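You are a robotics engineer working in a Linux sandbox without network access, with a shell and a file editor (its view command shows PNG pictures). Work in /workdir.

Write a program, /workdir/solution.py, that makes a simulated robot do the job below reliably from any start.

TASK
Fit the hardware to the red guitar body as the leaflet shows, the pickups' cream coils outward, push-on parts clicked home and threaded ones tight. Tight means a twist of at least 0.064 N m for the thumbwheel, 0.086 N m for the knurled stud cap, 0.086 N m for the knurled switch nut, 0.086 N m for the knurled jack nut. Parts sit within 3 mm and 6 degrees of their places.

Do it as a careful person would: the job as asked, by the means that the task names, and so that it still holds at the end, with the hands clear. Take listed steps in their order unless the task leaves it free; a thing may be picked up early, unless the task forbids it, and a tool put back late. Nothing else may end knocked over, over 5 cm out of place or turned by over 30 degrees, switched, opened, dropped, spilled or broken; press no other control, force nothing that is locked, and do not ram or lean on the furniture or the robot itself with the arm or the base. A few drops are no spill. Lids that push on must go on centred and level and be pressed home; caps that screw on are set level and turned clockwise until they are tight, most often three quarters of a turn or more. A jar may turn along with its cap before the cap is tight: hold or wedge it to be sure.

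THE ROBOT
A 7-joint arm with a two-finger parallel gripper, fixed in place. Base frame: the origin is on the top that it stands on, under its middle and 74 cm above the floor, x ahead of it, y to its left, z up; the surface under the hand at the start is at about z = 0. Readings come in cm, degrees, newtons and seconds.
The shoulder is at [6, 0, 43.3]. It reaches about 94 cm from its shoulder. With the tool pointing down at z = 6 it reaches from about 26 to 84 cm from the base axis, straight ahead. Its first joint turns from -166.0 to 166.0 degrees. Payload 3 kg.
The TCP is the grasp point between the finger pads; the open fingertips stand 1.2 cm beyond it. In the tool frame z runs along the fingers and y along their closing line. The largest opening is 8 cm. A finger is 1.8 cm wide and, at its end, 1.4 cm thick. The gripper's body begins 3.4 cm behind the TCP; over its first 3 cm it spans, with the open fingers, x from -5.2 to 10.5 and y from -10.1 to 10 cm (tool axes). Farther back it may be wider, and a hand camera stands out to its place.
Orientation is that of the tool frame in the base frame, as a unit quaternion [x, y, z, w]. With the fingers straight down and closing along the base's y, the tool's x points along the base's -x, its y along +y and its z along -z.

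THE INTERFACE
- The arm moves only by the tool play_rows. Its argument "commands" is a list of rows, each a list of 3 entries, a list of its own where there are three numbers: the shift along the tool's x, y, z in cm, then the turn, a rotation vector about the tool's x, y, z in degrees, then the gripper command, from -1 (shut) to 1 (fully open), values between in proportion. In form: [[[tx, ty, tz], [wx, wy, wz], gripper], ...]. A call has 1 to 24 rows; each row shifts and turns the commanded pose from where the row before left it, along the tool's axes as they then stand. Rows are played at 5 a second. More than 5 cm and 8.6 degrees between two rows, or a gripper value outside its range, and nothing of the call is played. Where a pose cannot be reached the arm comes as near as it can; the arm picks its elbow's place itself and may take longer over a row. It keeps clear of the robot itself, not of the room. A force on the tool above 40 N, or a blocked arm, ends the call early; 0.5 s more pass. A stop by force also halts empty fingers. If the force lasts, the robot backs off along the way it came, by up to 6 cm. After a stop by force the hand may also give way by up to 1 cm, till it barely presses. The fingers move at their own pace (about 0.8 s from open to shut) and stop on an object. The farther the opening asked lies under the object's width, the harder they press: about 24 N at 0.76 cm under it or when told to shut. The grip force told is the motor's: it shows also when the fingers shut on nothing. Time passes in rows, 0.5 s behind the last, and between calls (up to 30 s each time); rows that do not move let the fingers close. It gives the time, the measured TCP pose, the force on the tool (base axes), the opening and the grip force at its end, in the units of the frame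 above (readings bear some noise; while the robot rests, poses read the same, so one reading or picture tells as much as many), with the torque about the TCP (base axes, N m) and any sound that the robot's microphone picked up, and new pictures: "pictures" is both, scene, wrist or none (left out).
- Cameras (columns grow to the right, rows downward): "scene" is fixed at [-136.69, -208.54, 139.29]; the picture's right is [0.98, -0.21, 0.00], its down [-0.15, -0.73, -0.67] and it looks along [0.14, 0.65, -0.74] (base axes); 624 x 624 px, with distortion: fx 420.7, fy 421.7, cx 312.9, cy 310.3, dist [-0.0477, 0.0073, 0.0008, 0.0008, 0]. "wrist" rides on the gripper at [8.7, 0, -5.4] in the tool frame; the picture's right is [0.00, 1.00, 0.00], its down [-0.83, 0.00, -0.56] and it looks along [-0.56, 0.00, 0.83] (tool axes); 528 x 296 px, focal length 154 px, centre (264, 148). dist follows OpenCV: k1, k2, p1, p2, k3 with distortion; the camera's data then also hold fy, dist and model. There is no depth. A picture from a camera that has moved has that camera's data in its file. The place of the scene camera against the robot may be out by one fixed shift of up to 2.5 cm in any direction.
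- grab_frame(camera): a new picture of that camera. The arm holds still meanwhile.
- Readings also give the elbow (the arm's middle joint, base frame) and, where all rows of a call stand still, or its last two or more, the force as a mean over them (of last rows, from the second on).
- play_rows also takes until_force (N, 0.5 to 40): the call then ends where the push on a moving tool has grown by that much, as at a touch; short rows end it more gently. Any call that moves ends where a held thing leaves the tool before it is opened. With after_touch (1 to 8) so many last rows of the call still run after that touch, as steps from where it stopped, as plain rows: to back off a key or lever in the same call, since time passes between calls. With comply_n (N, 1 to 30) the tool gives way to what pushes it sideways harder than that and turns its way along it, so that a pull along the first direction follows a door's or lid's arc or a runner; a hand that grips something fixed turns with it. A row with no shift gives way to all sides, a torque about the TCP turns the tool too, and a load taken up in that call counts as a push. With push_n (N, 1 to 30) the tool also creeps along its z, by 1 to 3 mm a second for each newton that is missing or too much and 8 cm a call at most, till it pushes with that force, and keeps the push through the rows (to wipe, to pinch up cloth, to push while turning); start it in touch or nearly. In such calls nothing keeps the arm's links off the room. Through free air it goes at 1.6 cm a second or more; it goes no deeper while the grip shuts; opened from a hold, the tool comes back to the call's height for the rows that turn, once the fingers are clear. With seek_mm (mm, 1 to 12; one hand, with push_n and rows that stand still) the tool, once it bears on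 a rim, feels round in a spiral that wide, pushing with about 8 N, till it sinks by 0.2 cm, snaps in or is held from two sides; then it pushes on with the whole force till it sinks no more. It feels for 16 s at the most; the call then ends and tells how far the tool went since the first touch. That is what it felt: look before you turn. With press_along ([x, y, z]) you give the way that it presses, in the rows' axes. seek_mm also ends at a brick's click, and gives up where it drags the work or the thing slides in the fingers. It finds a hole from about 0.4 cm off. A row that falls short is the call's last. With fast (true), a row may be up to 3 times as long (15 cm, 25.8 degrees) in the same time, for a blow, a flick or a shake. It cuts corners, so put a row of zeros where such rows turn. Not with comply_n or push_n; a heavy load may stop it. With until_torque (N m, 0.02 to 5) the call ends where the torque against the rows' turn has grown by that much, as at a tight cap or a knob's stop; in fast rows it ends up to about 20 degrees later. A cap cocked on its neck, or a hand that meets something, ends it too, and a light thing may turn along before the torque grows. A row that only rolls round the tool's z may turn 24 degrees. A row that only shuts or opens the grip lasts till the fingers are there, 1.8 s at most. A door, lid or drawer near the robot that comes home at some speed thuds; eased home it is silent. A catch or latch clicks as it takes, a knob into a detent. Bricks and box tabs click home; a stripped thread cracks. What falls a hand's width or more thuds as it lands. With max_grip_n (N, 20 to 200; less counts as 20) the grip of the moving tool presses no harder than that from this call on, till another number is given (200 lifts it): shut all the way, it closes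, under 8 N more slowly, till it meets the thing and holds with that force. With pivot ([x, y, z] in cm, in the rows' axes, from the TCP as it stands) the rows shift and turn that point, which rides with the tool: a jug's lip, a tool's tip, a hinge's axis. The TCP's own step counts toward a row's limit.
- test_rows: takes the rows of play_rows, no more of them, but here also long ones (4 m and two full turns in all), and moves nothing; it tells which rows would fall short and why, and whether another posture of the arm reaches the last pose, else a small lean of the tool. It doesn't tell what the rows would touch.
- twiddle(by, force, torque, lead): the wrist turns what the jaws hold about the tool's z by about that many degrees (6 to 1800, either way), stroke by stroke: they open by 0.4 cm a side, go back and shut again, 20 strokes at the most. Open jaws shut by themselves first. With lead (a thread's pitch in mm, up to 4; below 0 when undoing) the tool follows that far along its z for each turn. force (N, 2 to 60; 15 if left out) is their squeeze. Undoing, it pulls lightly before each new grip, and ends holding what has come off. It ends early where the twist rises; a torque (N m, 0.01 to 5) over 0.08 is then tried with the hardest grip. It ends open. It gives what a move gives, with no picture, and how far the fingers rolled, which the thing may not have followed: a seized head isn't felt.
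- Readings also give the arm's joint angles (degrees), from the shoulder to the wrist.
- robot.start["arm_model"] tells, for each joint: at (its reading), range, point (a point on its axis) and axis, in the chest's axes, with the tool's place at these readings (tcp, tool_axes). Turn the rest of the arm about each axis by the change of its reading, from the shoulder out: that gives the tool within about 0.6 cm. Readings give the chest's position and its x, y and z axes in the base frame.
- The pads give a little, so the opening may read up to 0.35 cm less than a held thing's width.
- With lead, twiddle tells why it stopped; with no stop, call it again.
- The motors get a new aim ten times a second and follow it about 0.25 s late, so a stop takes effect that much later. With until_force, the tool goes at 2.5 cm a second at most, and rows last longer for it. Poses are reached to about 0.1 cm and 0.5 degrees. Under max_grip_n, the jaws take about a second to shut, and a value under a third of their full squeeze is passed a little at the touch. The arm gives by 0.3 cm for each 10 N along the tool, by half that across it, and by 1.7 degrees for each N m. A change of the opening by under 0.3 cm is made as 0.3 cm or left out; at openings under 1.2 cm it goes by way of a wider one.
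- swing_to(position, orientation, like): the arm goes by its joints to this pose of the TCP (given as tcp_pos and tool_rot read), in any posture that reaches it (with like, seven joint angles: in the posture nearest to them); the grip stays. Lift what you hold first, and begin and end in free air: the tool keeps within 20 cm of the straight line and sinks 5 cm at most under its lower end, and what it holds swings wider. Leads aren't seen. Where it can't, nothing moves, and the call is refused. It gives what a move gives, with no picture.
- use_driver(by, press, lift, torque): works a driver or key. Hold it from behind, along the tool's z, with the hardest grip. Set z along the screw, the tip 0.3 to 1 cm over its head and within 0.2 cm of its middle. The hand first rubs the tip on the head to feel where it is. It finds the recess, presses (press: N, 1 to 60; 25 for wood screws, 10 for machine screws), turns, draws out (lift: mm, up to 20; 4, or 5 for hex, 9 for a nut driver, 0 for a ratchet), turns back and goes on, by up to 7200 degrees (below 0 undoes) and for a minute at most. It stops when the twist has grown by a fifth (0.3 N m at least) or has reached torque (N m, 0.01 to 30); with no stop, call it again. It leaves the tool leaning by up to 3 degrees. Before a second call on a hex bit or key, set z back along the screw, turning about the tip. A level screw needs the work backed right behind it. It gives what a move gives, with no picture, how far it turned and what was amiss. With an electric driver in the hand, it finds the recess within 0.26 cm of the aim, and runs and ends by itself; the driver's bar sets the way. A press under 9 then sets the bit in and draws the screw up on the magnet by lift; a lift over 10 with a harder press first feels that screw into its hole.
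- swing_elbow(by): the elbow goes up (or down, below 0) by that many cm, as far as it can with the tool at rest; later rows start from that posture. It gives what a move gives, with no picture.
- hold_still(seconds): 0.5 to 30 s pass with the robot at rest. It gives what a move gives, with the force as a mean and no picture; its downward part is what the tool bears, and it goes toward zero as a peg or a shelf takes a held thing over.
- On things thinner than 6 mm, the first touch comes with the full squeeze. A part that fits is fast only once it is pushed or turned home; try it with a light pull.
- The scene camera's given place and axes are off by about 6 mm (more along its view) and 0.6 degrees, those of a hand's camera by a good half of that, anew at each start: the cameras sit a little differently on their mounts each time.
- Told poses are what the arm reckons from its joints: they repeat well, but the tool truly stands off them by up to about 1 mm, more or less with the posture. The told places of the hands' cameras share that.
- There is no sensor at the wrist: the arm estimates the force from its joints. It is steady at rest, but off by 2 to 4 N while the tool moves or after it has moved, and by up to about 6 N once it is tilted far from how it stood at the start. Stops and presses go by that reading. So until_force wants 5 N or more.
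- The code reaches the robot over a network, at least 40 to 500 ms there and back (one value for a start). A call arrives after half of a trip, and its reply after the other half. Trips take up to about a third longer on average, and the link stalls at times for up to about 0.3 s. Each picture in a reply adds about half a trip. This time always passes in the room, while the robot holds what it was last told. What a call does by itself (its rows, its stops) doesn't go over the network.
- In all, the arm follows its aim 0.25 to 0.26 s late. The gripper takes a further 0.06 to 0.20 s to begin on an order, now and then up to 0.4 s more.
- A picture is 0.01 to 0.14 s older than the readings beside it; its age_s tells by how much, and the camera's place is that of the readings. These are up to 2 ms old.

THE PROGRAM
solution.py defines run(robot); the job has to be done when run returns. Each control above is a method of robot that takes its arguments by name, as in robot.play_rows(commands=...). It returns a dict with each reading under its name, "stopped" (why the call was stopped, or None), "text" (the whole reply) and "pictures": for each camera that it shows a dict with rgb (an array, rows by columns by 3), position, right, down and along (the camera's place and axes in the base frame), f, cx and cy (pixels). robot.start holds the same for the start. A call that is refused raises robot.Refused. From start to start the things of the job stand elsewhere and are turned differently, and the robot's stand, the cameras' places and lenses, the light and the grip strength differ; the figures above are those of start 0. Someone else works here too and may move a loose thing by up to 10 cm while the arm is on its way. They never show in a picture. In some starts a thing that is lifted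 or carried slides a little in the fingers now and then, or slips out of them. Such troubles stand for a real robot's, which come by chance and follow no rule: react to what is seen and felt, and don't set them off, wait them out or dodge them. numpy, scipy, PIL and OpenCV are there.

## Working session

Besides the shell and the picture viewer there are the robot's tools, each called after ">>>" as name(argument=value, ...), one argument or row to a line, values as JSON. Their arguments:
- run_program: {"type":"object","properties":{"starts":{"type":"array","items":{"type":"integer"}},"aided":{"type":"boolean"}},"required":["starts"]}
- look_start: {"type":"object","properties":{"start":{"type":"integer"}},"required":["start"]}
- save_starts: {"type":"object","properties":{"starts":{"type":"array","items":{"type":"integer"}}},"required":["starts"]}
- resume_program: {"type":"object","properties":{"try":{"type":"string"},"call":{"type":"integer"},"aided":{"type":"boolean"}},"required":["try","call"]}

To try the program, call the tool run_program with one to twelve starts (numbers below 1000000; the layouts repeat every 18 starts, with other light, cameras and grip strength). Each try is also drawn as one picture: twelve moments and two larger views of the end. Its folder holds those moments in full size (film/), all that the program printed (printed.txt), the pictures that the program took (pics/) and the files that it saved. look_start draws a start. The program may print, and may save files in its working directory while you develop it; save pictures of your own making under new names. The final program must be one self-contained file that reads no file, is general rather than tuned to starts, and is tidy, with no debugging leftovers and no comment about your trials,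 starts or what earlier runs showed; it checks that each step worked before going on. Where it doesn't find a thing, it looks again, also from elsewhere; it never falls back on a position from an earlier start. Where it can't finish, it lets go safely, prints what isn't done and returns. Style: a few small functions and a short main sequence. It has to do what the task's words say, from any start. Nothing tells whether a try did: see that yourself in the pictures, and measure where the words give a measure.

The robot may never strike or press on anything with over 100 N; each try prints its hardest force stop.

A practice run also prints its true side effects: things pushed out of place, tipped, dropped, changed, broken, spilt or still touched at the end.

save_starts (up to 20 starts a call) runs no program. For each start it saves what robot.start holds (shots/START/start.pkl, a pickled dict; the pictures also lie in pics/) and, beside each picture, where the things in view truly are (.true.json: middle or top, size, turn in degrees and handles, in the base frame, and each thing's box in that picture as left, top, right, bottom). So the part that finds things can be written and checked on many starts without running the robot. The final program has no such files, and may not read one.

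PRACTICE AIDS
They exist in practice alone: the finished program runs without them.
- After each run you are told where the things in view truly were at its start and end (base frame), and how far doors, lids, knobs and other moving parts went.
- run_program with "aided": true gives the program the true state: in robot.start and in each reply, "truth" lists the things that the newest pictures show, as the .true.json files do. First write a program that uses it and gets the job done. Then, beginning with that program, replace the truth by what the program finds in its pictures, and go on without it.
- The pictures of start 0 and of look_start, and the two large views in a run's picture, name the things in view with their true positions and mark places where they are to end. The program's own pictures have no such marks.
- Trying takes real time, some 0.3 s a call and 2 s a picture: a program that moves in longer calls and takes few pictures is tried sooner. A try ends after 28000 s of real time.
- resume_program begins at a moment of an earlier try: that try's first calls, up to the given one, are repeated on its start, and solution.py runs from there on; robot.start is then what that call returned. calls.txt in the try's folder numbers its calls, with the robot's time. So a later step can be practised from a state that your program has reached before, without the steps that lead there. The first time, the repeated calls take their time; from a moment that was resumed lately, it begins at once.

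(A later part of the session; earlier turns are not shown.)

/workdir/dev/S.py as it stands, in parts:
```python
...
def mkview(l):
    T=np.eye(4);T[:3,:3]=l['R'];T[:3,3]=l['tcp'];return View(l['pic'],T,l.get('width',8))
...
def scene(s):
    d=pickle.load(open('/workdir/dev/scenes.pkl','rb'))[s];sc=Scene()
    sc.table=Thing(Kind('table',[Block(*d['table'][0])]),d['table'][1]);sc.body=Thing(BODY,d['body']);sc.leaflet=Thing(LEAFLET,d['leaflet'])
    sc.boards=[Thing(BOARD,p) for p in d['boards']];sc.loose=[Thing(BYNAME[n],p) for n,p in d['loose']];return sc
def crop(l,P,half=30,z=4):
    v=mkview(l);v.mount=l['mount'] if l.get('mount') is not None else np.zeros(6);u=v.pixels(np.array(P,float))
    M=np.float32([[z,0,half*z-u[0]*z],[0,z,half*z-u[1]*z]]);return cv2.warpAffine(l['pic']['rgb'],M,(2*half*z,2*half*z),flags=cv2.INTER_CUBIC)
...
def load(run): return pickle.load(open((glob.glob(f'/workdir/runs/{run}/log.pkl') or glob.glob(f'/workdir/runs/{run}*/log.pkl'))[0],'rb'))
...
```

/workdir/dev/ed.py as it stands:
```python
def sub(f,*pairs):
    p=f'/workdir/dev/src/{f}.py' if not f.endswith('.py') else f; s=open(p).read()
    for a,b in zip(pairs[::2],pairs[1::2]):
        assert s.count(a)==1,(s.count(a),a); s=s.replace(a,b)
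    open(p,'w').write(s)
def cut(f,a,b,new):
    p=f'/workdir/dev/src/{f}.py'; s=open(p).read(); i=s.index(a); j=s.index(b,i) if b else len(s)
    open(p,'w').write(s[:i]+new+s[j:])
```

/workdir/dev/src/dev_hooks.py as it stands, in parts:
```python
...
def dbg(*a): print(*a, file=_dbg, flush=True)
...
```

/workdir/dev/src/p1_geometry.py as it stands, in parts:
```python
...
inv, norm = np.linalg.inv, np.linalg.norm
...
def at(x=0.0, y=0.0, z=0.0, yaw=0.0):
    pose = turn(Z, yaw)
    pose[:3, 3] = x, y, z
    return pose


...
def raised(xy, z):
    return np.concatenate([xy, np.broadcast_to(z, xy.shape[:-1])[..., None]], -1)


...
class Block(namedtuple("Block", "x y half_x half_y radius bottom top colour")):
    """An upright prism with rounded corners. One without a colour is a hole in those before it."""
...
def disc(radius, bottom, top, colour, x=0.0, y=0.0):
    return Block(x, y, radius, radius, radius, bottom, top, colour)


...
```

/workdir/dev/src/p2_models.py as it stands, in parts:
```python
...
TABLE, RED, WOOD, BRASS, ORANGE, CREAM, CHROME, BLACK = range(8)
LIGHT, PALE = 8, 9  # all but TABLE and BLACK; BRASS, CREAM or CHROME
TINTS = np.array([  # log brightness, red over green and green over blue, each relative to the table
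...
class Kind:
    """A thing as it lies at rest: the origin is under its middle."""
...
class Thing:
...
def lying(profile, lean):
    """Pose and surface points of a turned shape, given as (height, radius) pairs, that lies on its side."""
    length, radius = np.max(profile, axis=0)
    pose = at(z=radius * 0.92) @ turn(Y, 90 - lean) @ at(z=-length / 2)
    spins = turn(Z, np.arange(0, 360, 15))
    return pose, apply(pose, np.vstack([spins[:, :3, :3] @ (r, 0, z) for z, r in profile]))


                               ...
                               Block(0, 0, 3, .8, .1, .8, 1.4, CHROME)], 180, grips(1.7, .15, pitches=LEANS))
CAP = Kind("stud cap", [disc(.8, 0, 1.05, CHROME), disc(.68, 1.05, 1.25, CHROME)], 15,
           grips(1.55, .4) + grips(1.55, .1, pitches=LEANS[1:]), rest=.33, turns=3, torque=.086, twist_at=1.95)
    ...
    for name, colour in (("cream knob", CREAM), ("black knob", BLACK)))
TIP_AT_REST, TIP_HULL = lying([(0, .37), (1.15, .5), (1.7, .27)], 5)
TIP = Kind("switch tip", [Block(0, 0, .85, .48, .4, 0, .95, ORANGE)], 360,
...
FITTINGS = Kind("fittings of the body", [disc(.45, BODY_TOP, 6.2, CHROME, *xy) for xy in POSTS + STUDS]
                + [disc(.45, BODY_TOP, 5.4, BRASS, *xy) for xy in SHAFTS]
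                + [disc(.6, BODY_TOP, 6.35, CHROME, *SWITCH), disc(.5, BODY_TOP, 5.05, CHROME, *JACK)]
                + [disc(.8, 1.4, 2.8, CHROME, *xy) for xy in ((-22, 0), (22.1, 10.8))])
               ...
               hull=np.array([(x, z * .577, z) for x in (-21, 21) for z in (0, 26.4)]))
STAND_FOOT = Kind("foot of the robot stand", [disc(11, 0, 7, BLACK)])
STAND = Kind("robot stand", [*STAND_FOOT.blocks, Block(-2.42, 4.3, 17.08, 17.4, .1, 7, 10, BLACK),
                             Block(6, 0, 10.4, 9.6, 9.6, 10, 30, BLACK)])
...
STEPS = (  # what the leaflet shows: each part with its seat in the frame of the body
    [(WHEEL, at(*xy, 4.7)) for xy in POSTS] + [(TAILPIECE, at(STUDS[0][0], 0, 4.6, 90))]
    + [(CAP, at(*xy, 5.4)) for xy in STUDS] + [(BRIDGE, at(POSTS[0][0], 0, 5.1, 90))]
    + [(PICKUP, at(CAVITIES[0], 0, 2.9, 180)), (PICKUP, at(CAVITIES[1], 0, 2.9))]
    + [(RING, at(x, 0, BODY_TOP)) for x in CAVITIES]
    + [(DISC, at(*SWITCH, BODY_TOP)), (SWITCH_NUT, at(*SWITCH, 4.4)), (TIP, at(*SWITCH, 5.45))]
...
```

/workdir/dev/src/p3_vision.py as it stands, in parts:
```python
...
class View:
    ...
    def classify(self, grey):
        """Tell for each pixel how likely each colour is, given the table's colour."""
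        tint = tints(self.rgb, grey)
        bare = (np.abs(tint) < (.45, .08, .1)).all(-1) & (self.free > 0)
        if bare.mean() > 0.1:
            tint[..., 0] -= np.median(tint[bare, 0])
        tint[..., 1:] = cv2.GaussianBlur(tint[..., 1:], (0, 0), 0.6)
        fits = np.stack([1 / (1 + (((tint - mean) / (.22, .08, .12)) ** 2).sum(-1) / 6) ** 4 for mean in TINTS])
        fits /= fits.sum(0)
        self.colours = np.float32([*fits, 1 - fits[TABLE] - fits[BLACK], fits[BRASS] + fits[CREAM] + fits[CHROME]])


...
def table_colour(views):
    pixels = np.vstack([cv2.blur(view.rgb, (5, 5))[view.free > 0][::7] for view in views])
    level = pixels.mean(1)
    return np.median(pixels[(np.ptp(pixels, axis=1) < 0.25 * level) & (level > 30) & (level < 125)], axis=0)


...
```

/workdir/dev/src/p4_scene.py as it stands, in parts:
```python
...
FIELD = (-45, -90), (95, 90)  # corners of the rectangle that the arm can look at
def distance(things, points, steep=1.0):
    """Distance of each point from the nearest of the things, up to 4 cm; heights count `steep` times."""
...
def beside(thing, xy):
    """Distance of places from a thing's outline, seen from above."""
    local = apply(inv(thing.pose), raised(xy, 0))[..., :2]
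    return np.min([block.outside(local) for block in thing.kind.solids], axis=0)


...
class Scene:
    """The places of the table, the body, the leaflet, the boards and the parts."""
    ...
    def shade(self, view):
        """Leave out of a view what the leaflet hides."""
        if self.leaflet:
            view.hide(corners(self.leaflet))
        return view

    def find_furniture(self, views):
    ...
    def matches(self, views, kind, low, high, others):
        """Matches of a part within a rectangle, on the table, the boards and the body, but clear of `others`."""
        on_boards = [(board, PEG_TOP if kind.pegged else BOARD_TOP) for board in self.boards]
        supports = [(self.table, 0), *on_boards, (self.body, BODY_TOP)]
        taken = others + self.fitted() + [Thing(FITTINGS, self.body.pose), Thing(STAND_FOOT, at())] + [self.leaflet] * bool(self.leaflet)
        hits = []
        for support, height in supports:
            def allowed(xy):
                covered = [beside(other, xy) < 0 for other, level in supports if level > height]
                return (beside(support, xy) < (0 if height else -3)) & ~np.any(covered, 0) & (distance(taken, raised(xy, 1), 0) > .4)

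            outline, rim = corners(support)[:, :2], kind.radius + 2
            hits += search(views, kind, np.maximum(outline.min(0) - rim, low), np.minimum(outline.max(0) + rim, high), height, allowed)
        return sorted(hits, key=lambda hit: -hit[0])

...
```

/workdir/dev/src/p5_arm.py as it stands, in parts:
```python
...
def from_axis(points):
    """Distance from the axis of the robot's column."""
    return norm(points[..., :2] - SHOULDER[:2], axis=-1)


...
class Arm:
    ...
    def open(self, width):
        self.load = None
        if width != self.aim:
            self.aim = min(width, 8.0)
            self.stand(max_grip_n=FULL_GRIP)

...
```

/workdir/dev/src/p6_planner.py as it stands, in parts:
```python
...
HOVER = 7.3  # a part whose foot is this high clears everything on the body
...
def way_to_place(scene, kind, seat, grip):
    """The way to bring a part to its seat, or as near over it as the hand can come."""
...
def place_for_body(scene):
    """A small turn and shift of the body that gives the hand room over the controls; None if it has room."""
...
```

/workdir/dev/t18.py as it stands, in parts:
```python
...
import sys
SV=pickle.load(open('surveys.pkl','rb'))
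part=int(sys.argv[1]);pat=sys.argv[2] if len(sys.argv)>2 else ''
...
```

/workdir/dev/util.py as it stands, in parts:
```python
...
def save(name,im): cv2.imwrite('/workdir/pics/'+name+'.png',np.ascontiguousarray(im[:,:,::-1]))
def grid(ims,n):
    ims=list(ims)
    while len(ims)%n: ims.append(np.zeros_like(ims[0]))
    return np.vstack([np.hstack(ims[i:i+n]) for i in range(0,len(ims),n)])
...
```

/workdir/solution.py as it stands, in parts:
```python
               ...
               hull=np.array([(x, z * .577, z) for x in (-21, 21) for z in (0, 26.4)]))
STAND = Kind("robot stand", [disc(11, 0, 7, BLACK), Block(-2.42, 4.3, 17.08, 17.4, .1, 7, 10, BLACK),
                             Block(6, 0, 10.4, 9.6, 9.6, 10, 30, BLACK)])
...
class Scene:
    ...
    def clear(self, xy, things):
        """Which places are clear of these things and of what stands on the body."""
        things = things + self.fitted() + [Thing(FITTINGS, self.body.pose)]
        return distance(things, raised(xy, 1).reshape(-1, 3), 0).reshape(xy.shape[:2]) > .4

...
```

View /workdir/pics/a.png

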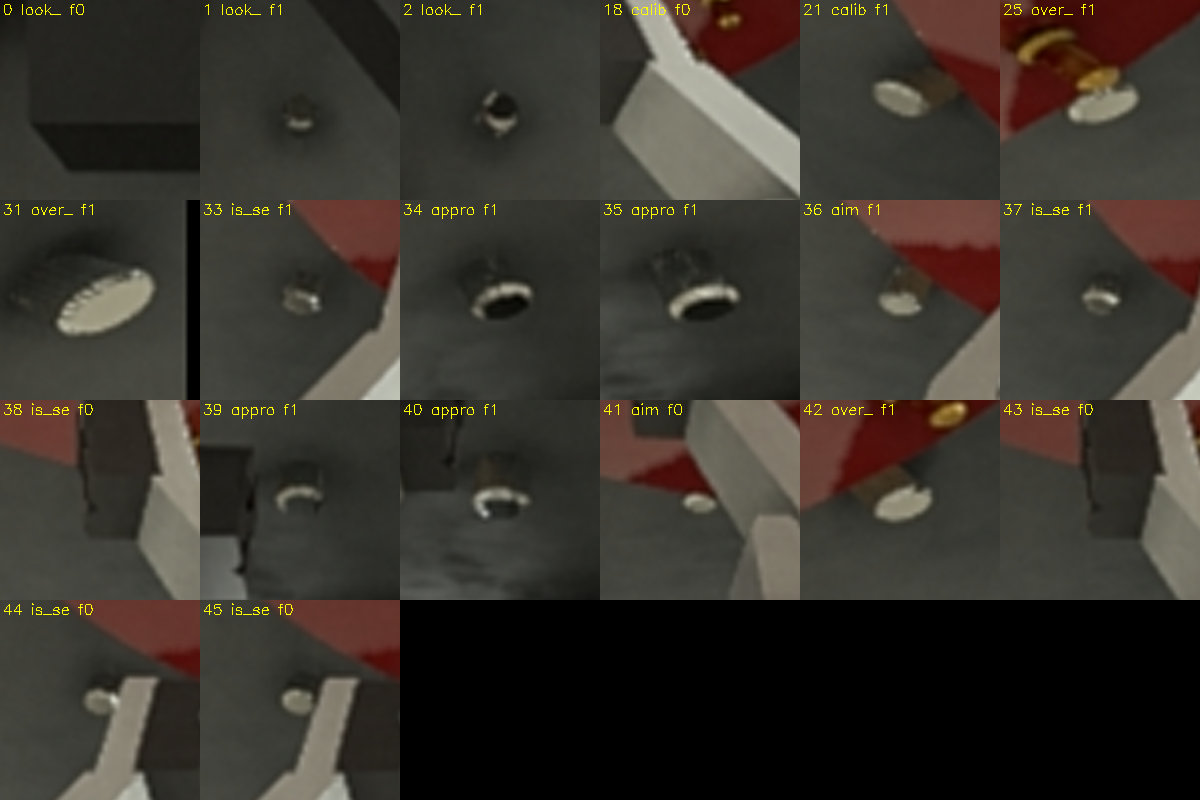

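```bash
cd /workdir/dev; cat > e.py <<'EOF'
from ed import *
sub('p2_models','LIGHT, PALE = 8, 9  # all but TABLE and BLACK; BRASS, CREAM or CHROME','LIGHT, PALE, MIRROR = 8, 9, 10  # all but TABLE and BLACK; BRASS, CREAM or CHROME; CHROME or BLACK',
'[disc(.8, 0, 1.05, CHROME), disc(.68, 1.05, 1.25, CHROME)]','[disc(.8, 0, 1.05, MIRROR), disc(.68, 1.05, 1.25, MIRROR)]')
sub('p3_vision','''        self.colours = np.float32([*fits, 1 - fits[TABLE] - fits[BLACK], fits[BRASS] + fits[CREAM] + fits[CHROME]])''',
'''        self.colours = np.float32([*fits, 1 - fits[TABLE] - fits[BLACK], fits[BRASS] + fits[CREAM] + fits[CHROME],
                                   fits[CHROME] + fits[BLACK]])''')
EOF
python e.py; cat > t.py <<'EOF'
from S import *
import sys
SV=pickle.load(open('surveys.pkl','rb'))
CAP0=Kind("c0", [disc(.8, 0, 1.05, CHROME), disc(.68, 1.05, 1.25, CHROME)], 15)
CAP2=Kind("c2", [disc(.8, 0, 1.05, LIGHT), disc(.68, 1.05, 1.25, LIGHT)], 15)
for n,((r,i),d) in enumerate(SV.items()):
    if n%2!=int(sys.argv[1]) or not 12<len(d['pics'])<26 or d['step']>4: continue
    V=[mkview(l) for l in d['pics']];T=scene(int(r.split('start')[1]))
    g=table_colour(V[:12]);sc=Scene();t0=time.time();sc.steps_done=STEPS[:d['step']]
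    for v in V: v.classify(g);v.mount=d['mount'] if d['mount'] is not None else np.zeros(6)
    sc.find_furniture(V[:12])
    for v in V[12:]: v.mount=V[0].mount;sc.shade(v)
    caps=[t.pose[:2,3] for t in T.loose if t.kind is CAP];s=''
    for k in (CAP0,CAP):
        h=sc.matches(V,k,*FIELD,[t for t in T.loose if t.kind is not CAP])
        s+=' | '+' '.join(f"{a:.2f}{'*' if min(norm(p[:2,3]-c) for c in caps)<.8 else str(p[:2,3].round().astype(int)).replace(' ',',')}" for a,p in h[:5])
    print(r,i,d['step'],s,flush=True)
EOF
(timeout 570 python t.py 0 > /tmp/a0.txt &  timeout 570 python t.py 1 > /tmp/a1.txt; wait); cat /tmp/a0.txt /tmp/a1.txt | sort
```

```text
028_start0 0 0  | 0.67* 0.67* | 0.49* 0.47* 0.34[54,,8] 0.32[58,,5] 0.32[33,56]
028_start14 0 0  | 0.61* 0.60* | 0.49* 0.45* 0.28[57,,9] 0.28[,24,-13] 0.27[,31,-36]
028_start16 0 0  | 0.62* 0.56* | 0.30[,52,-43] 0.30[12,-2] 0.30[,50,-36] 0.30[16,,4] 0.29[,51,-39]
028_start3 0 0  | 0.65* 0.60* | 0.48* 0.33[15,,6] 0.32[,-1,-26] 0.31[,25,-34] 0.31[16,,3]
028_start7 0 0  | 0.66* 0.58* | 0.51* 0.41* 0.32[,8,18] 0.28[,22,-14] 0.28[,34,-48]
028_start9 0 0  | 0.66* 0.61* 0.25[66,59] 0.23[57,61] 0.21[68,60] | 0.48* 0.45* 0.36[-4,73] 0.33[35,,0] 0.31[24,,2]
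035_start1 0 0  | 0.64* 0.55* | 0.44* 0.31[,46,-11] 0.31[,-1,-19] 0.30[23,-4] 0.30[,55,-28]
035_start10 0 0  | 0.47* 0.47* | 0.34[30,34] 0.33[32,34] 0.32[,52,-20] 0.32[,52,-30] 0.30[,52,-33]
035_start11 0 0  | 0.65* 0.64* 0.15[,-5,-10] | 0.51* 0.42* 0.31[,55,-12] 0.29[26,,0] 0.29[47,-8]
035_start12 0 0  | 0.64* 0.63* | 0.46* 0.45* 0.32[,54,-20] 0.30[,52,-27] 0.30[,,7,-15]
035_start12 42 3  | 0.67* 0.62* | 0.48* 0.45* 0.32[,43,-14] 0.30[36,-6] 0.30[38,35]
035_start13 0 0  | 0.65* 0.65* 0.38[-7,71] 0.36[-5,76] 0.32[,56,-52] | 0.45* 0.40[-7,71] 0.37[-4,72] 0.36[-5,76] 0.33[,34,-29]
035_start15 0 0  | 0.67* 0.56* | 0.39* 0.31[,18,-20] 0.30[,17,-21] 0.30[27,-7] 0.29*
035_start17 0 0  | 0.62* 0.59* | 0.45* 0.40* 0.31[48,-9] 0.31[23,43] 0.30[,27,-16]
035_start2 0 0  | 0.68* 0.67* | 0.50* 0.35[,29,-17] 0.31[,47,-18] 0.31* 0.31[24,-6]
035_start4 0 0  | 0.63* 0.62* | 0.45* 0.37* 0.32[12,,9] 0.31[,1,53] 0.31[45,22]
035_start5 0 0  | 0.63* 0.49* | 0.45* 0.38[13,16] 0.34[15,,7] 0.30[12,,3] 0.30[10,15]
035_start6 0 0  | 0.59* | 0.41[,42,-54] 0.32[50,34] 0.31[,52,-38] 0.30[16,,1] 0.28[31,14]
035_start6 104 4  | 0.23* | 0.41[,42,-54] 0.32[,52,-39] 0.32[,52,-38] 0.30[,52,-41] 0.30[50,34]
035_start6 122 4  | 0.12[,-6,-10] | 0.35[,42,-54] 0.33[,52,-38] 0.32[,53,-47] 0.32[,52,-39] 0.30[,53,-45]
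035_start6 46 4  | 0.26* | 0.41[,42,-54] 0.32[,52,-39] 0.32[,52,-38] 0.32[,52,-41] 0.31[,53,-43]
035_start6 65 4  |  | 0.37[,42,-54] 0.34[,52,-38] 0.33[16,,2] 0.32[16,,0] 0.32[,52,-40]
035_start6 85 4  | 0.11[-7,-9] 0.10[,-6,-10] | 0.41[,42,-54] 0.31[,52,-38] 0.31[50,34] 0.30[16,,1] 0.29[,25,-25]
035_start8 0 0  | 0.69* 0.64* | 0.40* 0.38* 0.30[,22,-47] 0.29[,15,-21] 0.29[50,-4]
```

```bash
cd /workdir/dev; cat > e.py <<'EOF'
from ed import *
sub('p2_models','LIGHT, PALE, MIRROR = 8, 9, 10  # all but TABLE and BLACK; BRASS, CREAM or CHROME; CHROME or BLACK','LIGHT, PALE, GLINT = 8, 9, 10  # all but TABLE and BLACK; BRASS, CREAM or CHROME; CHROME or a bright spot on grey',
'[disc(.8, 0, 1.05, MIRROR), disc(.68, 1.05, 1.25, MIRROR)]','[disc(.8, 0, 1.05, GLINT), disc(.68, 1.05, 1.25, GLINT)]')
sub('p3_vision','''        self.colours = np.float32([*fits, 1 - fits[TABLE] - fits[BLACK], fits[BRASS] + fits[CREAM] + fits[CHROME],
                                   fits[CHROME] + fits[BLACK]])''',
'''        level = np.ascontiguousarray(tint[..., 0])
        spot = np.clip((level - cv2.morphologyEx(cv2.blur(level, (2, 2)), cv2.MORPH_OPEN, np.ones((7, 7))) - .12) / .15, 0, 1)
        self.colours = np.float32([*fits, 1 - fits[TABLE] - fits[BLACK], fits[BRASS] + fits[CREAM] + fits[CHROME],
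                                   fits[CHROME] + fits[TABLE] * spot])''')
EOF
python e.py; sed -i 's/for k in (CAP0,CAP)/for k in (CAP,)/' t.py
(timeout 570 python t.py 0 > /tmp/a0.txt &  timeout 570 python t.py 1 > /tmp/a1.txt; wait); cat /tmp/a0.txt /tmp/a1.txt | sort
```

```text
028_start0 0 0  | 0.71* 0.68* 0.10[-7,-9]
028_start14 0 0  | 0.66* 0.64* 0.13[-23,,-9]
028_start16 0 0  | 0.74* 0.69* 0.26[-7,-9] 0.11[,7,-9]
028_start3 0 0  | 0.71* 0.70* 0.14[,35,-74]
028_start7 0 0  | 0.72* 0.70* 0.17[-7,-9]
028_start9 0 0  | 0.69* 0.66* 0.26[66,59] 0.24[57,61] 0.22[68,60]
035_start1 0 0  | 0.71* 0.68*
035_start10 0 0  | 0.74* 0.58*
035_start11 0 0  | 0.72* 0.69* 0.34[-7,-9] 0.17[10,-5] 0.11[,7,-9]
035_start12 0 0  | 0.72* 0.68* 0.12[-7,-9]
035_start12 42 3  | 0.72* 0.70*
035_start13 0 0  | 0.69* 0.69* 0.40[-7,71] 0.38[-5,76] 0.36[,56,-52]
035_start15 0 0  | 0.71* 0.70*
035_start17 0 0  | 0.72* 0.70*
035_start2 0 0  | 0.71* 0.68*
035_start4 0 0  | 0.72* 0.71*
035_start5 0 0  | 0.74* 0.68*
035_start6 0 0  | 0.70* 0.32[-7,-9] 0.26*
035_start6 104 4  | 0.40*
035_start6 122 4  | 0.15*
035_start6 46 4  | 0.49*
035_start6 65 4  | 0.32* 0.29[-7,-9]
035_start6 85 4  | 0.28[-7,-9] 0.22*
035_start8 0 0  | 0.70* 0.69* 0.12[-23,,-9]
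```

```bash
cd /workdir/dev; cat > e.py <<'EOF'
from ed import *
sub('p2_models','''STAND_FOOT = Kind("foot of the robot stand", [disc(11, 0, 7, BLACK)])
STAND = Kind("robot stand", [*STAND_FOOT.blocks, Block(''','''STAND = Kind("robot stand", [disc(11, 0, 7, BLACK), Block(''','lying([(0, .37), (1.15, .5), (1.7, .27)], 5)','lying([(0, .37), (1.28, .51), (1.68, .3)], 5)')
sub('p4_scene','''[Thing(FITTINGS, self.body.pose), Thing(STAND_FOOT, at())]''','''[Thing(FITTINGS, self.body.pose)]''',
'''                return (beside(support, xy) < (0 if height else -3)) & ~np.any(covered, 0) & (distance(taken, raised(xy, 1), 0) > .4)''',
'''                return ((beside(support, xy) < (0 if height else -3)) & ~np.any(covered, 0)
                        & (beside(Thing(STAND, at()), xy) > -2) & (distance(taken, raised(xy, 1), 0) > .4))''')
EOF
python e.py; python t12.py; cat > t.py <<'EOF'
from t12 import *
ims=[]
for r,i,v,p,t in data:
    l=load('035_start'+r)[i];im=crop(l,p[:3,3]+(0,0,.5),20,4);cv2.putText(im,f"{r} {i}",(2,14),0,.5,(255,255,0));ims.append(im)
save('a',grid(ims,8))
EOF
python t.py
```

```text
1 133 156.0  | 1.06 yaw 42 b-0.1 | 1.00 yaw -135 b-0.0 | 0.99 yaw -135 b0.0 | 1.06 yaw 45 b0.1
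1 134 156.0  | 0.66 yaw 44 b0.3 | 0.65 yaw 44 b0.4 | 0.77 yaw 44 b0.5 | 0.80 yaw 43 b0.5
10 91 -115.0  | 0.98 yaw 175 b-0.3 | 0.92 yaw 175 b-0.2 | 0.93 yaw 175 b-0.2 | 1.02 yaw -3 b-0.1
10 92 -115.0  | 1.48 yaw -1 b-0.0 | 1.52 yaw -1 b0.0 | 1.30 yaw -1 b0.2 | 1.36 yaw -1 b0.2
11 107 108.0  | 1.32 yaw -139 b0.1 | 1.29 yaw -138 b0.1 | 1.19 yaw -139 b0.2 | 1.30 yaw -140 b0.2
11 108 108.0  | 1.17 yaw -140 b0.1 | 1.10 yaw -140 b0.2 | 1.06 yaw -140 b0.2 | 1.24 yaw -142 b0.1
11 109 22.0  | 1.39 yaw 121 b0.0 | 1.38 yaw 121 b0.2 | 1.34 yaw 121 b0.2 | 1.34 yaw 121 b0.2
11 110 22.0  | 1.17 yaw 121 b0.3 | 1.30 yaw 121 b0.3 | 1.14 yaw 121 b0.4 | 1.22 yaw 122 b0.3
12 210 -120.0  | 1.08 yaw 129 b-0.1 | 1.11 yaw 129 b-0.0 | 1.07 yaw 129 b0.0 | 1.29 yaw 129 b0.0
12 211 -120.0  | 1.22 yaw 126 b0.2 | 1.20 yaw 127 b0.2 | 1.08 yaw 127 b0.2 | 1.34 yaw 128 b0.1
12 212 17.0  | 1.06 yaw -94 b-0.0 | 1.13 yaw -94 b0.0 | 1.04 yaw -94 b0.1 | 1.22 yaw -94 b0.2
12 213 17.0  | 1.28 yaw -93 b0.3 | 1.33 yaw -93 b0.3 | 1.16 yaw -93 b0.4 | 1.19 yaw -94 b0.3
13 168 -159.0  | 1.29 yaw -74 b-0.5 | 1.37 yaw -74 b-0.5 | 1.36 yaw -74 b-0.4 | 1.95 yaw -73 b-0.1
13 169 -159.0  | 1.22 yaw -69 b-0.4 | 1.29 yaw -70 b-0.2 | 1.30 yaw -70 b-0.2 | 1.63 yaw -71 b-0.1
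13 170 62.0  | 1.21 yaw 148 b-0.2 | 1.20 yaw 148 b-0.2 | 1.20 yaw 148 b-0.2 | 1.32 yaw 148 b-0.1
13 171 62.0  | 1.15 yaw 148 b0.2 | 1.13 yaw 148 b0.1 | 1.06 yaw 148 b0.2 | 1.19 yaw 149 b0.1
15 130 -113.0  | 1.00 yaw 0 b-0.0 | 0.92 yaw 168 b-0.7 | 0.96 yaw 175 b-0.7 | 1.19 yaw -1 b-0.2
15 131 -113.0  | 0.92 yaw 171 b-0.9 | 0.77 yaw 168 b-0.9 | 0.88 yaw 172 b-0.7 | 0.96 yaw 178 b-0.5
15 132 157.0  | 1.01 yaw -90 b-0.0 | 1.02 yaw -90 b-0.0 | 1.00 yaw 86 b-0.0 | 1.23 yaw -89 b0.0
15 133 157.0  | 1.12 yaw -90 b0.3 | 1.19 yaw -90 b0.3 | 1.10 yaw -90 b0.4 | 1.22 yaw -91 b0.3
17 88 -56.0  | 1.12 yaw 54 b0.0 | 1.10 yaw 55 b0.1 | 1.07 yaw 54 b0.1 | 1.21 yaw 56 b0.1
17 89 -56.0  | 1.46 yaw 55 b0.3 | 1.60 yaw 55 b0.3 | 1.34 yaw 55 b0.4 | 1.48 yaw 56 b0.4
2 88 -39.0  | 1.42 yaw -151 b0.1 | 1.46 yaw -151 b0.1 | 1.30 yaw -151 b0.2 | 1.42 yaw -151 b0.2
2 89 -39.0  | 1.12 yaw -151 b0.1 | 1.18 yaw -151 b0.2 | 1.11 yaw -151 b0.3 | 1.27 yaw -151 b0.2
2 90 -139.0  | 1.27 yaw 118 b0.0 | 1.38 yaw 119 b0.1 | 1.28 yaw 119 b0.1 | 1.29 yaw 119 b0.1
2 91 -139.0  | 0.99 yaw -51 b-0.2 | 0.92 yaw -52 b-0.3 | 1.01 yaw 116 b0.1 | 0.99 yaw -55 b-0.0
2 92 32.0  | 1.00 yaw -58 b-0.2 | 1.04 yaw -58 b-0.0 | 0.99 yaw 117 b0.1 | 1.15 yaw -59 b0.1
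2 93 32.0  | 1.15 yaw -57 b0.4 | 1.22 yaw -58 b0.3 | 1.07 yaw -58 b0.4 | 1.26 yaw -59 b0.4
4 90 142.0  | 1.42 yaw -105 b0.1 | 1.38 yaw -105 b0.1 | 1.37 yaw -105 b0.2 | 1.27 yaw -105 b0.2
4 91 142.0  | 1.51 yaw -105 b0.5 | 1.59 yaw -105 b0.5 | 1.65 yaw -105 b0.6 | 1.49 yaw -106 b0.4
5 115 -104.0  | 1.21 yaw 144 b0.2 | 1.14 yaw 145 b0.2 | 1.14 yaw 145 b0.2 | 1.18 yaw 145 b0.1
5 116 -104.0  | 1.58 yaw 145 b0.3 | 1.57 yaw 144 b0.3 | 1.47 yaw 144 b0.4 | 1.51 yaw 145 b0.3
8 108 -116.0  | 1.18 yaw -5 b-0.0 | 1.29 yaw -5 b0.1 | 1.19 yaw -5 b0.1 | 1.31 yaw -5 b0.1
8 109 -116.0  | 1.27 yaw -4 b0.1 | 1.35 yaw -4 b0.2 | 1.36 yaw -4 b0.2 | 1.52 yaw -4 b0.1
8 110 154.0  | 1.00 yaw -93 b-0.1 | 1.06 yaw -95 b0.1 | 0.99 yaw 83 b0.0 | 1.17 yaw -95 b0.1
8 111 154.0  | 1.15 yaw -93 b0.4 | 1.25 yaw -93 b0.4 | 1.04 yaw -93 b0.5 | 1.24 yaw -94 b0.4
```

View /workdir/pics/a.png

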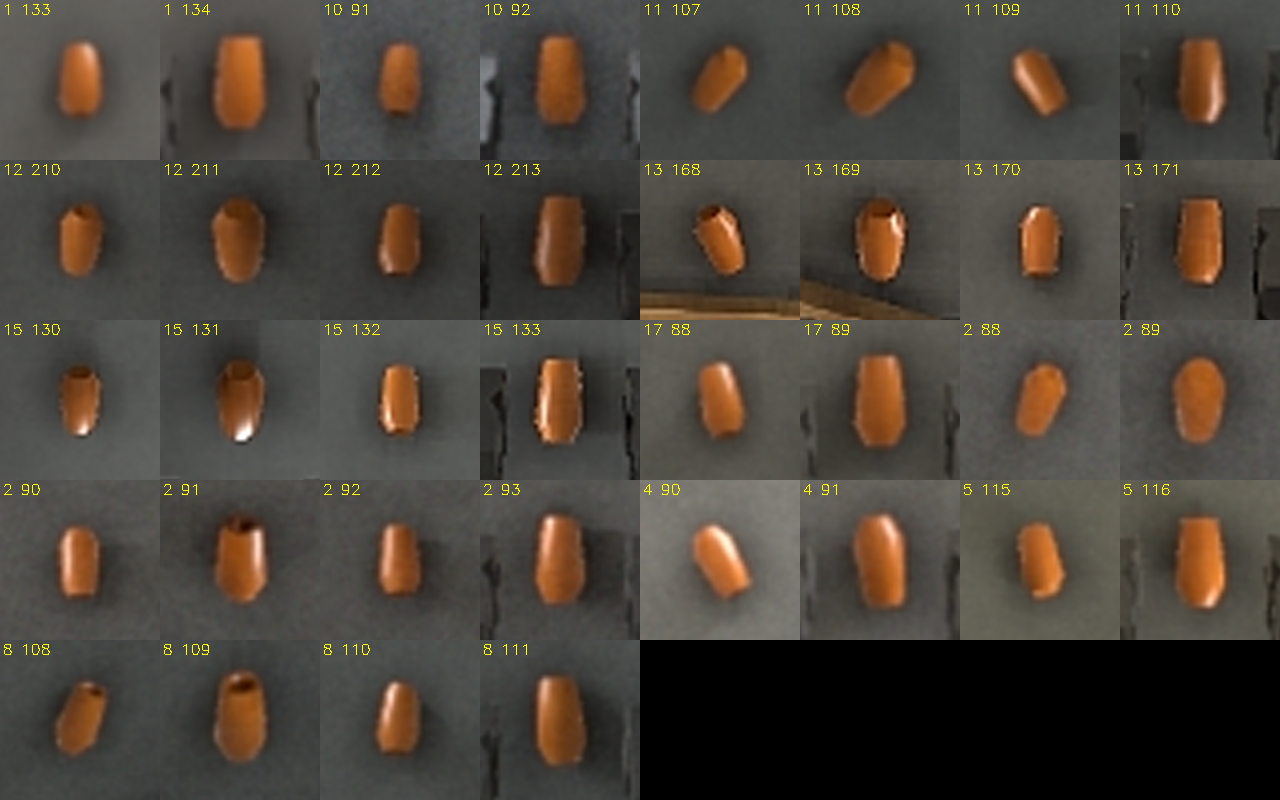

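```bash
cd /workdir/runs; python - <<'EOF'
import re,glob,numpy as np,collections
np.set_printoptions(precision=2,suppress=True,linewidth=200)
D=collections.defaultdict(list)
for d in sorted(glob.glob('035_*')):
    name=None
    for l in open(d+'/dbg.txt'):
        if l.startswith('===='): name=' '.join(l.split('call')[0].split()[3:])
        if l.startswith('held'):
            v=[np.fromstring(x,sep=' ') for x in re.findall(r'\[([^\]]*)\]',l)]
            sup=float(l.split('support')[1].split()[0]); foot=float(l.split('foot')[1].split()[0]) if 'foot' in l else np.nan
            D[name].append((d[9:],v[0][0],v[0][2],v[1][1],sup,foot))
for k,v in D.items(): print(k,' '.join(f"{s}:{x:.2f}"+(f"/f{f:.1f}" if abs(f)>.13 else '')+(f"/p{p:.0f}" if abs(p)>2.5 else '')+(f"/s{u:.2f}" if u<.42 else '') for s,x,z,p,u,f in v))
EOF
```

```text
thumbwheel 1:-0.05 1:0.01 10:-0.08 10:-0.09 11:0.01 11:-0.01 12:-0.02 12:0.15/f0.2 13:-0.01 13:0.05 15:-0.00 15:0.15/f0.2 17:-0.06/s0.41 17:-0.06 2:0.03 2:0.03 4:0.05 4:-0.06 5:-0.03/s0.32 5:-0.03/s0.40 6:-0.05 6:-0.07 8:-0.03 8:-0.05
tailpiece 1:-0.02 10:0.02 11:0.06 12:0.08/f0.2/s0.41 13:0.03 15:-0.06/f0.1 17:-0.07 2:0.07 4:-0.10/p5 5:-0.05 6:0.01 8:0.01
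stud cap 1:0.08 1:0.02 10:-0.32/s0.35 10:-0.09 11:0.05 11:-0.06 12:0.03 12:-0.03 13:0.07 13:0.02 15:0.03/s0.36 15:-0.01 17:-0.04 17:0.02 2:-0.01 2:0.02 4:-0.01 4:-0.02 5:0.04 5:-0.02 6:0.04 8:0.01 8:0.03
bridge 1:-0.09 10:0.03 11:0.12 12:0.12 13:-0.05 15:0.06 17:0.10 2:0.02 4:-0.05 5:0.07 8:0.09
pickup 1:-0.42/f0.6/p-8/s0.36 1:-0.08/f0.6/p-5/s0.26 1:-0.13/f0.6/p-7/s0.31 1:0.07 1:-0.10 10:0.05 10:-0.12 11:0.07 11:0.01 12:0.01 12:0.04/f0.3/p-4/s0.21 12:0.32/f0.2 12:-0.28/f0.1 12:-0.06 13:-0.01 13:-0.06 15:0.09 15:-0.03 17:-0.02 17:0.02 2:0.02 2:-0.05 4:-0.01 4:-0.05 5:-0.13 5:-0.12 8:-0.09 8:-0.01
pickup ring 1:0.20/f1.4/s0.20 1:0.12 10:0.03 10:0.07 11:0.05 11:-0.04/f0.9/s0.26 12:0.07 12:0.00 13:0.10 13:0.05 15:0.01 15:0.02 17:0.02 17:0.05 2:0.07 2:0.07 4:0.02 4:-0.01 5:0.01 5:-0.02 8:0.03 8:0.05
switch disc 1:-0.03 10:-0.08 11:0.02 12:0.02 13:0.00 15:0.01 17:0.01 2:0.02 4:0.05 5:0.03 8:-0.01
switch nut 1:0.04 10:-0.01 11:-0.08 12:-0.03 13:-0.05 15:-0.05 17:-0.00 2:0.03 4:-0.03 5:-0.00 8:0.03
switch tip 1:0.01/f0.8 10:0.12/f0.9/s0.41 11:-0.04 12:0.04/f0.9 13:0.11/f0.8 15:-0.00/f0.9/s0.00 17:0.03 2:0.09/f0.8 4:-0.08/f1.0 5:0.00/s0.00 8:-0.19/f1.3/s0.22
jack plate 1:0.05 10:0.02 11:0.06 12:0.02 13:-0.04 15:-0.06 15:0.00 17:-0.05 2:0.07 4:0.07 5:-0.01 8:-0.07
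jack nut 1:-0.01 10:-0.01/s0.35 11:-0.09 12:0.14 13:0.05 15:-0.01 17:-0.06 2:-0.03 4:-0.03 5:0.00 8:-0.00
control plate 1:0.06 10:0.01 11:-0.21/f0.1/s0.30 12:-0.02 13:0.08 15:-0.05/f0.8/p-5 17:0.02 2:0.07/f0.2 4:0.07 5:0.00 8:-0.03
cream knob 1:-0.01 1:-0.11 10:0.05 10:0.01 11:-0.09 11:-0.08/f3.3 11:0.24/f2.6/p4/s0.40 11:0.03/f2.7/p4/s0.36 12:0.01 12:0.18/f0.2 13:0.02 13:-0.11 15:0.02 15:-0.04 17:0.03 17:-0.01/f2.7 2:0.05 2:-0.04 4:-0.06 4:-0.05 5:-0.06 5:-0.05/f2.7 8:-0.05 8:-0.05
black knob 1:-0.03 1:-0.10/p-3 10:-0.07/f7.4 12:-0.09 12:-0.06/p3 13:0.01 13:-0.05 15:0.01 15:-0.04 17:-0.06 17:0.03/s0.35 2:-0.05 2:-0.06 4:-0.06 4:-0.08 5:-0.09 5:-0.08 8:0.01 8:-0.05
```

```bash
cd /workdir/runs; grep -h "TROUBLE" 035_*/dbg.txt | cut -c1-150 | sort | uniq -c | sort -rn; for d in 035_*; do grep -B3 "TROUBLE.*\(fell short\|was stopped\|no clear\)" $d/dbg.txt | cut -c1-330 | sed "s/^/${d#*_start} /"; done | head -40; cat ../dev/t4.py ../dev/t10.py
```

```text
     13 TROUBLE the robot refused a move (it found no way there; nothing moved)
      9 TROUBLE the black knob is not in sight
      5 TROUBLE the cream knob is not where it was
      4 TROUBLE the stud cap is not in sight
      2 TROUBLE the pickup slipped out of the fingers
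      2 TROUBLE the pickup ring is not where it was
      2 TROUBLE the pickup does not go onto its seat
      2 TROUBLE the bridge slipped out of the fingers
      2 TROUBLE the black knob slipped out of the fingers
      2 TROUBLE the black knob does not click home
      1 TROUBLE the stud cap slipped out of the fingers
      1 TROUBLE the stud cap is out of reach
      1 TROUBLE the stud cap is not where it was
      1 TROUBLE the pickup ring slipped out of the fingers
      1 TROUBLE the pickup is out of reach
      1 TROUBLE the cream knob does not go onto its seat
      1 TROUBLE the cream knob does not click home
      1 TROUBLE the control plate slipped out of the fingers
      1 TROUBLE the arm has no clear way
      1 TROUBLE the arm fell short of its aim
1   . 587 t1246.3 play_rows 3 {'max_grip_n': 200} [ 17.63 -16.12   2.79] F [-2.2, -1.9, 1.5] w 3.8 g 30.2 q [ -68   38    0  155  -99    8 -116]  
1   . 588 t1248.0 play_rows 5  [ 17.61 -16.02   5.85] F [-2.8, -2.4, 0.1] w 3.8 g 30.2 q [ -69   30    0  161  -88    8 -128]  
1   . 589 t1250.1 play_rows 2  [ 17.62 -16.11  11.86] F [-2.3, -1.9, -0.3] w 3.8 g 29.9 q [ -88   11   20  173  -57   15 -157]  out of reach, approached as far as the arm can: row 2 (row 2: joint 4 at its end (1 is at the shoulder); short by 1.9 cm and 0.0 degrees)
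1 TROUBLE the arm fell short of its aim
10   . 1009 t2312.1 play_rows 3 {'max_grip_n': 200} [20.55 18.04  7.34] F [1.3, 0.2, 1.1] w 3.51 g 0.0 q [ -58   71   53  167 -122   63 -129]  stops so far: 1, the hardest at 40 N
10   . 1010 t2313.4 play_rows 2  [20.49 17.88  8.78] F [1.8, 1.8, -0.9] w 3.51 g 0.0 q [ -59   69   56  168 -118   63 -130]  stops so far: 1, the hardest at 40 N
10   . 1011 t2315.7 play_rows 3 {'max_grip_n': 200} [20.5  17.89  8.76] F [2.0, 1.6, -0.9] w 0.0 g 31.8 q [ -59   69   56  168 -118   63 -129]  stops so far: 1, the hardest at 40 N
10 TROUBLE the arm has no clear way
from S import *
import sys
def ang(T): return (round(wrap(heading(-T[:2,0]))),round(np.degrees(np.arccos(-T[2,2]))))
for s in map(int,sys.argv[1:]):
    sc=scene(s);t0=time.time();out=[];q=np.array([0,20,0,130,0,30,0.]);pose=links(q)[2]
    def go(way,load=None):
        global q,pose
        pts=np.vstack([PALM,fingers(way.opening)]+([] if load is None else [load]))
        try:
            a,l,b=route(sc,pose,q,way.hover,way.joints,pts)
            if a[-1][2,3]>20: out.append(f'   high route {a[-1][:3,3]} {b[0][:3,3]}')
        except Trouble as e: out.append(f'   NO ROUTE {pose[:3,3]} {way.hover[:3,3]}')
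        q,pose=nearest_posture(way.hover,way.joints),way.hover
    for kind,seat in STEPS:
        b=place_for_body(sc) if len(sc.steps_done)==6 else None
        if b is not None: out.append(f'move body {(inv(sc.body.pose)@b)[:2,3]} {err(BODY,b,sc.body.pose)[2]:.0f}');sc.body.pose=b
        for it in range(3):
            try: p=plan_step(sc,[t for t in sc.loose if t.kind is kind],seat)
            except Trouble as e: out.append(f'FAIL {e}');break
            if p.cost>10 or not p.final or kind is CONTROL_PLATE: out.append(f'{kind.name} cost {p.cost:.1f} final {p.final} at {p.thing.pose[:2,3]} grip {p.grip.pose[:3,3]} aside {p.grip.aside:.1f} take {ang(p.take.contact)} {p.take.cost:.1f} play {p.take.opening-p.grip.width:.1f} place {p.place.contact[:3,3]} {ang(p.place.contact)} {p.place.cost:.1f} play {p.place.opening-p.grip.width:.1f}')
            go(p.take);sc.loose.remove(p.thing)
            if p.thing.pose[2,3]>1.5: sc.pegs.append(p.thing)
            go(p.place,apply(inv(p.grip.pose),kind.points))
            if p.final: break
            sc.loose.append(Thing(kind,p.place.contact@inv(p.grip.pose)))
        if kind.turns:
            z={WHEEL:5.6,CAP:7.25}.get(kind,5.65)
            w=best(way_to(sc,sc.body.pose@at(*seat[:2,3],z)@sp@pointing_down(),2*kind.radius,sweep=125,plays=(.85,)) for sp in spins(15))
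            if not w or w.cost>5: out.append(f'twiddle {kind.name} {w and round(w.cost,1)}')
        sc.steps_done.append((kind,seat))
    print('==',s,round(time.time()-t0),'s');print('\n'.join('  '+o for o in out),flush=True)
from S import *
import sys,re,collections
pos,neg=collections.defaultdict(list),collections.defaultdict(list)
for run in sum((runs(p) for p in sys.argv[1:]),[]):
    lines=[l for l in open(f'/workdir/runs/{run}/dbg.txt') if not l.startswith('  ')]
    for l,n in zip(lines,lines[1:]):
        m=re.match(r'seated (.*?) \[(.*?)\] (\S+) support (\S+) like (\S+)',l)
        if not m: continue
        v=[*map(float,m[2].split()),float(m[3]),float(m[4]),float(m[5])]
        if n.startswith('EMPTY'):
            neg[m[1]].append(v)
            if 'True' in n: print('FALSE POS',run,l.strip()[:100])
        elif n.startswith('NOT SEATED'): print('NOT',run,l.strip())
        elif n.startswith(('====','end')): pos[m[1]].append(v)
for k in pos:
    P,N=np.array(pos[k]),np.array(neg[k] or [[0]*6])
    print(f"{k:14} n{len(P)} xy {norm(P[:,:2],axis=1).max():.2f} z {P[:,2].min():.2f}..{P[:,2].max():.2f} yaw {abs(P[:,3]).max():.1f} sup {P[:,4].min():.2f} like {P[:,5].min():.2f} sum {P[:,4:].sum(1).min():.2f} | neg n{len(N)} sup {N[:,4].max():.2f} like {N[:,5].max():.2f} sum {N[:,4:].sum(1).max():.2f} z {N[:,2].min():.2f}..{N[:,2].max():.2f}")
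```

```bash
cd /workdir/dev; cat > t.py <<'EOF'
from S import *
import sys
for s in map(int,sys.argv[1:]):
    sc=scene(s);sc.steps_done=STEPS[:6];b=place_for_body(sc)
    if b is not None: sc.body.pose=b
    sc.loose=[];o=''
    for n in range(16,20):
        sc.steps_done=STEPS[:n];kind,seat=STEPS[n];kind.rest,kind.drop=.1,.7
        ws=[(w.cost+g.cost,w,g) for g in kind.grips if (w:=way_to_place(sc,kind,seat,g))]
        c,w,g=min(ws,key=lambda e:e[0]);o+=f" | drop {HOVER-(w.hover-w.contact)[2,3]-4.7:.1f} pitch {np.degrees(np.arccos(-w.contact[2,2])):.0f} c{c:.1f} play {w.opening-2.4:.1f} r{from_axis(w.contact[:3,3]):.0f} n{len(ws)}"
    print(s,o,flush=True)
EOF
(python t.py 0 1 2 3 4 5 6 7 8 > /tmp/a0.txt & python t.py 9 10 11 12 13 14 15 16 17 > /tmp/a1.txt; wait); cat /tmp/a0.txt /tmp/a1.txt; grep -h "click touch\|^click\|^pressed\|^touch \(cream\|black\|switch tip\)" ../runs/035_start{5,15,4}/dbg.txt | tail -60 | cut -c1-80 | paste - - -
```

```text
0  | drop 0.0 pitch 0 c2.1 play 1.1 r51 n5 | drop 0.0 pitch 0 c2.2 play 1.1 r47 n5 | drop 0.0 pitch 0 c2.3 play 1.1 r44 n5 | drop 0.0 pitch 0 c2.4 play 1.1 r40 n5
1  | drop -0.0 pitch 0 c2.9 play 1.1 r30 n5 | drop -0.0 pitch 0 c3.1 play 1.1 r27 n5 | drop -0.0 pitch 15 c4.9 play 1.1 r24 n5 | drop -0.0 pitch 15 c5.7 play 1.1 r21 n5
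2  | drop 0.0 pitch 0 c3.0 play 1.1 r28 n5 | drop 0.0 pitch 0 c3.7 play 1.1 r25 n5 | drop -0.0 pitch 15 c5.3 play 1.1 r22 n5 | drop 0.1 pitch 0 c6.1 play 1.1 r20 n5
3  | drop 0.0 pitch 0 c3.0 play 1.1 r28 n5 | drop 0.0 pitch 0 c3.3 play 1.1 r24 n5 | drop 0.0 pitch 0 c4.0 play 1.1 r21 n5 | drop -0.0 pitch 15 c5.3 play 1.1 r17 n5
4  | drop 0.0 pitch 0 c3.0 play 1.1 r29 n5 | drop 0.0 pitch 0 c3.4 play 1.1 r25 n5 | drop -0.0 pitch 15 c5.1 play 1.1 r22 n5 | drop -0.0 pitch 15 c5.7 play 1.1 r19 n5
5  | drop 0.0 pitch 0 c3.0 play 1.1 r29 n5 | drop 0.0 pitch 0 c3.2 play 1.1 r25 n5 | drop 0.0 pitch 0 c3.9 play 1.1 r22 n5 | drop 0.0 pitch 0 c4.9 play 1.1 r18 n5
6  | drop 0.0 pitch 0 c3.4 play 1.1 r22 n5 | drop 0.0 pitch 0 c3.7 play 1.1 r20 n5 | drop 0.0 pitch 0 c4.2 play 1.1 r17 n5 | drop -0.0 pitch 15 c5.3 play 1.1 r16 n4
7  | drop 0.0 pitch 0 c2.7 play 1.1 r36 n5 | drop 0.0 pitch 0 c2.8 play 1.1 r32 n5 | drop 0.0 pitch 0 c2.9 play 1.1 r29 n5 | drop 0.0 pitch 0 c3.1 play 1.1 r27 n5
8  | drop 0.0 pitch 0 c3.1 play 1.1 r27 n5 | drop 0.0 pitch 0 c3.3 play 1.1 r24 n5 | drop 0.0 pitch 0 c3.5 play 1.1 r22 n5 | drop 0.0 pitch 0 c3.7 play 1.1 r20 n5
9  | drop -0.0 pitch 0 c2.7 play 1.1 r36 n5 | drop -0.0 pitch 0 c2.8 play 1.1 r33 n5 | drop -0.0 pitch 0 c3.0 play 1.1 r29 n5 | drop -0.0 pitch 0 c3.2 play 1.1 r26 n5
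10  | drop 0.0 pitch 0 c3.0 play 1.1 r29 n5 | drop 0.0 pitch 0 c3.5 play 1.1 r26 n5 | drop -0.0 pitch 15 c5.3 play 1.1 r23 n5 | drop 0.1 pitch 0 c6.0 play 1.1 r20 n5
11  | drop -0.0 pitch 0 c2.8 play 1.1 r35 n5 | drop -0.0 pitch 0 c2.9 play 1.1 r31 n5 | drop -0.0 pitch 0 c3.0 play 1.1 r28 n5 | drop -0.0 pitch 0 c3.5 play 1.1 r25 n5
12  | drop -0.0 pitch 0 c2.8 play 1.1 r32 n5 | drop -0.0 pitch 0 c3.0 play 1.1 r29 n5 | drop -0.0 pitch 0 c3.4 play 1.1 r26 n5 | drop -0.0 pitch 0 c4.1 play 1.1 r23 n5
13  | drop 0.0 pitch 0 c2.9 play 1.1 r30 n5 | drop 0.0 pitch 0 c3.1 play 1.1 r27 n5 | drop 0.0 pitch 0 c4.4 play 1.1 r24 n5 | drop -0.0 pitch 15 c5.4 play 1.1 r21 n5
14  | drop -0.0 pitch 0 c2.6 play 1.1 r37 n5 | drop -0.0 pitch 0 c2.7 play 1.1 r34 n5 | drop -0.0 pitch 0 c2.9 play 1.1 r31 n5 | drop -0.0 pitch 0 c3.0 play 1.1 r28 n5
15  | drop 0.0 pitch 0 c2.9 play 1.1 r30 n5 | drop 0.0 pitch 0 c3.1 play 1.1 r27 n5 | drop 0.0 pitch 0 c3.7 play 1.1 r24 n5 | drop 0.0 pitch 0 c4.1 play 1.1 r22 n5
16  | drop 0.0 pitch 0 c3.5 play 1.1 r21 n5 | drop 0.0 pitch 0 c3.8 play 1.1 r19 n5 | drop 0.0 pitch 0 c4.5 play 1.1 r17 n5 | drop -0.0 pitch 15 c5.4 play 1.1 r16 n4
17  | drop 0.0 pitch 0 c2.5 play 1.1 r39 n5 | drop 0.0 pitch 0 c2.7 play 1.1 r35 n5 | drop 0.0 pitch 0 c2.9 play 1.1 r31 n5 | drop 0.0 pitch 0 c3.0 play 1.1 r28 n5
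pressed 0 [-0.01  0.    0.04]	click touch [0.02 0.12 0.17]	click 20.0 1 [0.03 0.12 0.04]
click touch [-0.06  0.02  0.15]	click 20.0 1 [-0.06  0.04  0.03]	pressed 0 [ 0.01 -0.03  0.03]
touch switch tip True False [-0.04 -0.05  0.28]	pressed 1 [-0.05  0.03 -0.68]	pressed 0 [-0.02  0.01 -0.02]
touch cream knob True False [-0.02 -0.03  0.08]	pressed 1 [ 0.01 -0.04 -0.68]	touch black knob True False [ 0.01 -0.05 -0.35]
pressed 0 [ 0.03 -0.04 -0.73]	click touch [ 0.05 -0.02  0.16]	click 14.0 1 [0.03 0.01 0.04]
touch cream knob True False [0.   0.02 0.02]	pressed 0 [ 0.01 -0.02 -0.02]	click touch [-0.02 -0.01  0.16]
click 14.0 1 [-0.01  0.01  0.02]	touch black knob True False [0.01 0.05 0.03]	pressed 0 [0.   0.03 0.01]
click touch [ 0.   -0.01  0.15]	click 14.0 1 [0.02 0.   0.03]	pressed 0 [ 0.09  0.   -0.08]
pressed 0 [-0.01 -0.02 -0.02]	pressed 0 [0.01 0.03 0.04]	pressed 0 [-0.03  0.01 -0.08]
pressed 0 [-0.06 -0.   -0.09]	pressed 0 [-0.03  0.03 -0.07]	pressed 0 [-0.01 -0.09  0.07]
pressed 0 [-0.05  0.05  0.1 ]	click touch [-0.07 -0.03  0.19]	click 20.0 1 [-0.05 -0.04  0.06]
click touch [ 0.02 -0.01  0.19]	click 20.0 1 [ 0.02 -0.01  0.05]	pressed 0 [ 0.02 -0.02  0.02]
touch switch tip True False [ 0.08 -0.04  0.12]	pressed 0 [ 0.19 -0.23 -0.96]	click touch [-0.04 -0.    0.03]
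click 14.0 0 [-0.01  0.06 -0.84]	click 22.0 0 [-0.01  0.06 -0.84]	click 30.0 0 [-0.01  0.06 -0.84]
pressed 0 [ 0.03  0.08 -0.1 ]	touch cream knob True False [-0.    0.03 -0.02]	pressed 0 [-0.02 -0.02 -0.68]
click touch [ 0.02 -0.05  0.17]	click 14.0 0 [ 0.02 -0.04  0.14]	click 22.0 1 [-0.   -0.07  0.05]
touch black knob True False [-0.01  0.03  0.03]	pressed 0 [-0.03 -0.01 -0.09]	click touch [0.09 0.01 0.16]
click 14.0 1 [ 0.1  -0.06  0.06]	touch cream knob True False [-0.05  0.01  0.06]	pressed 0 [-0.05 -0.05  0.01]
click touch [0.1  0.03 0.19]	click 14.0 0 [0.09 0.02 0.17]	click 22.0 1 [ 0.13 -0.03  0.08]
touch black knob True False [-0.03  0.    0.1 ]	pressed 0 [-0.04 -0.02  0.07]	click touch [0.01 0.01 0.12]
```

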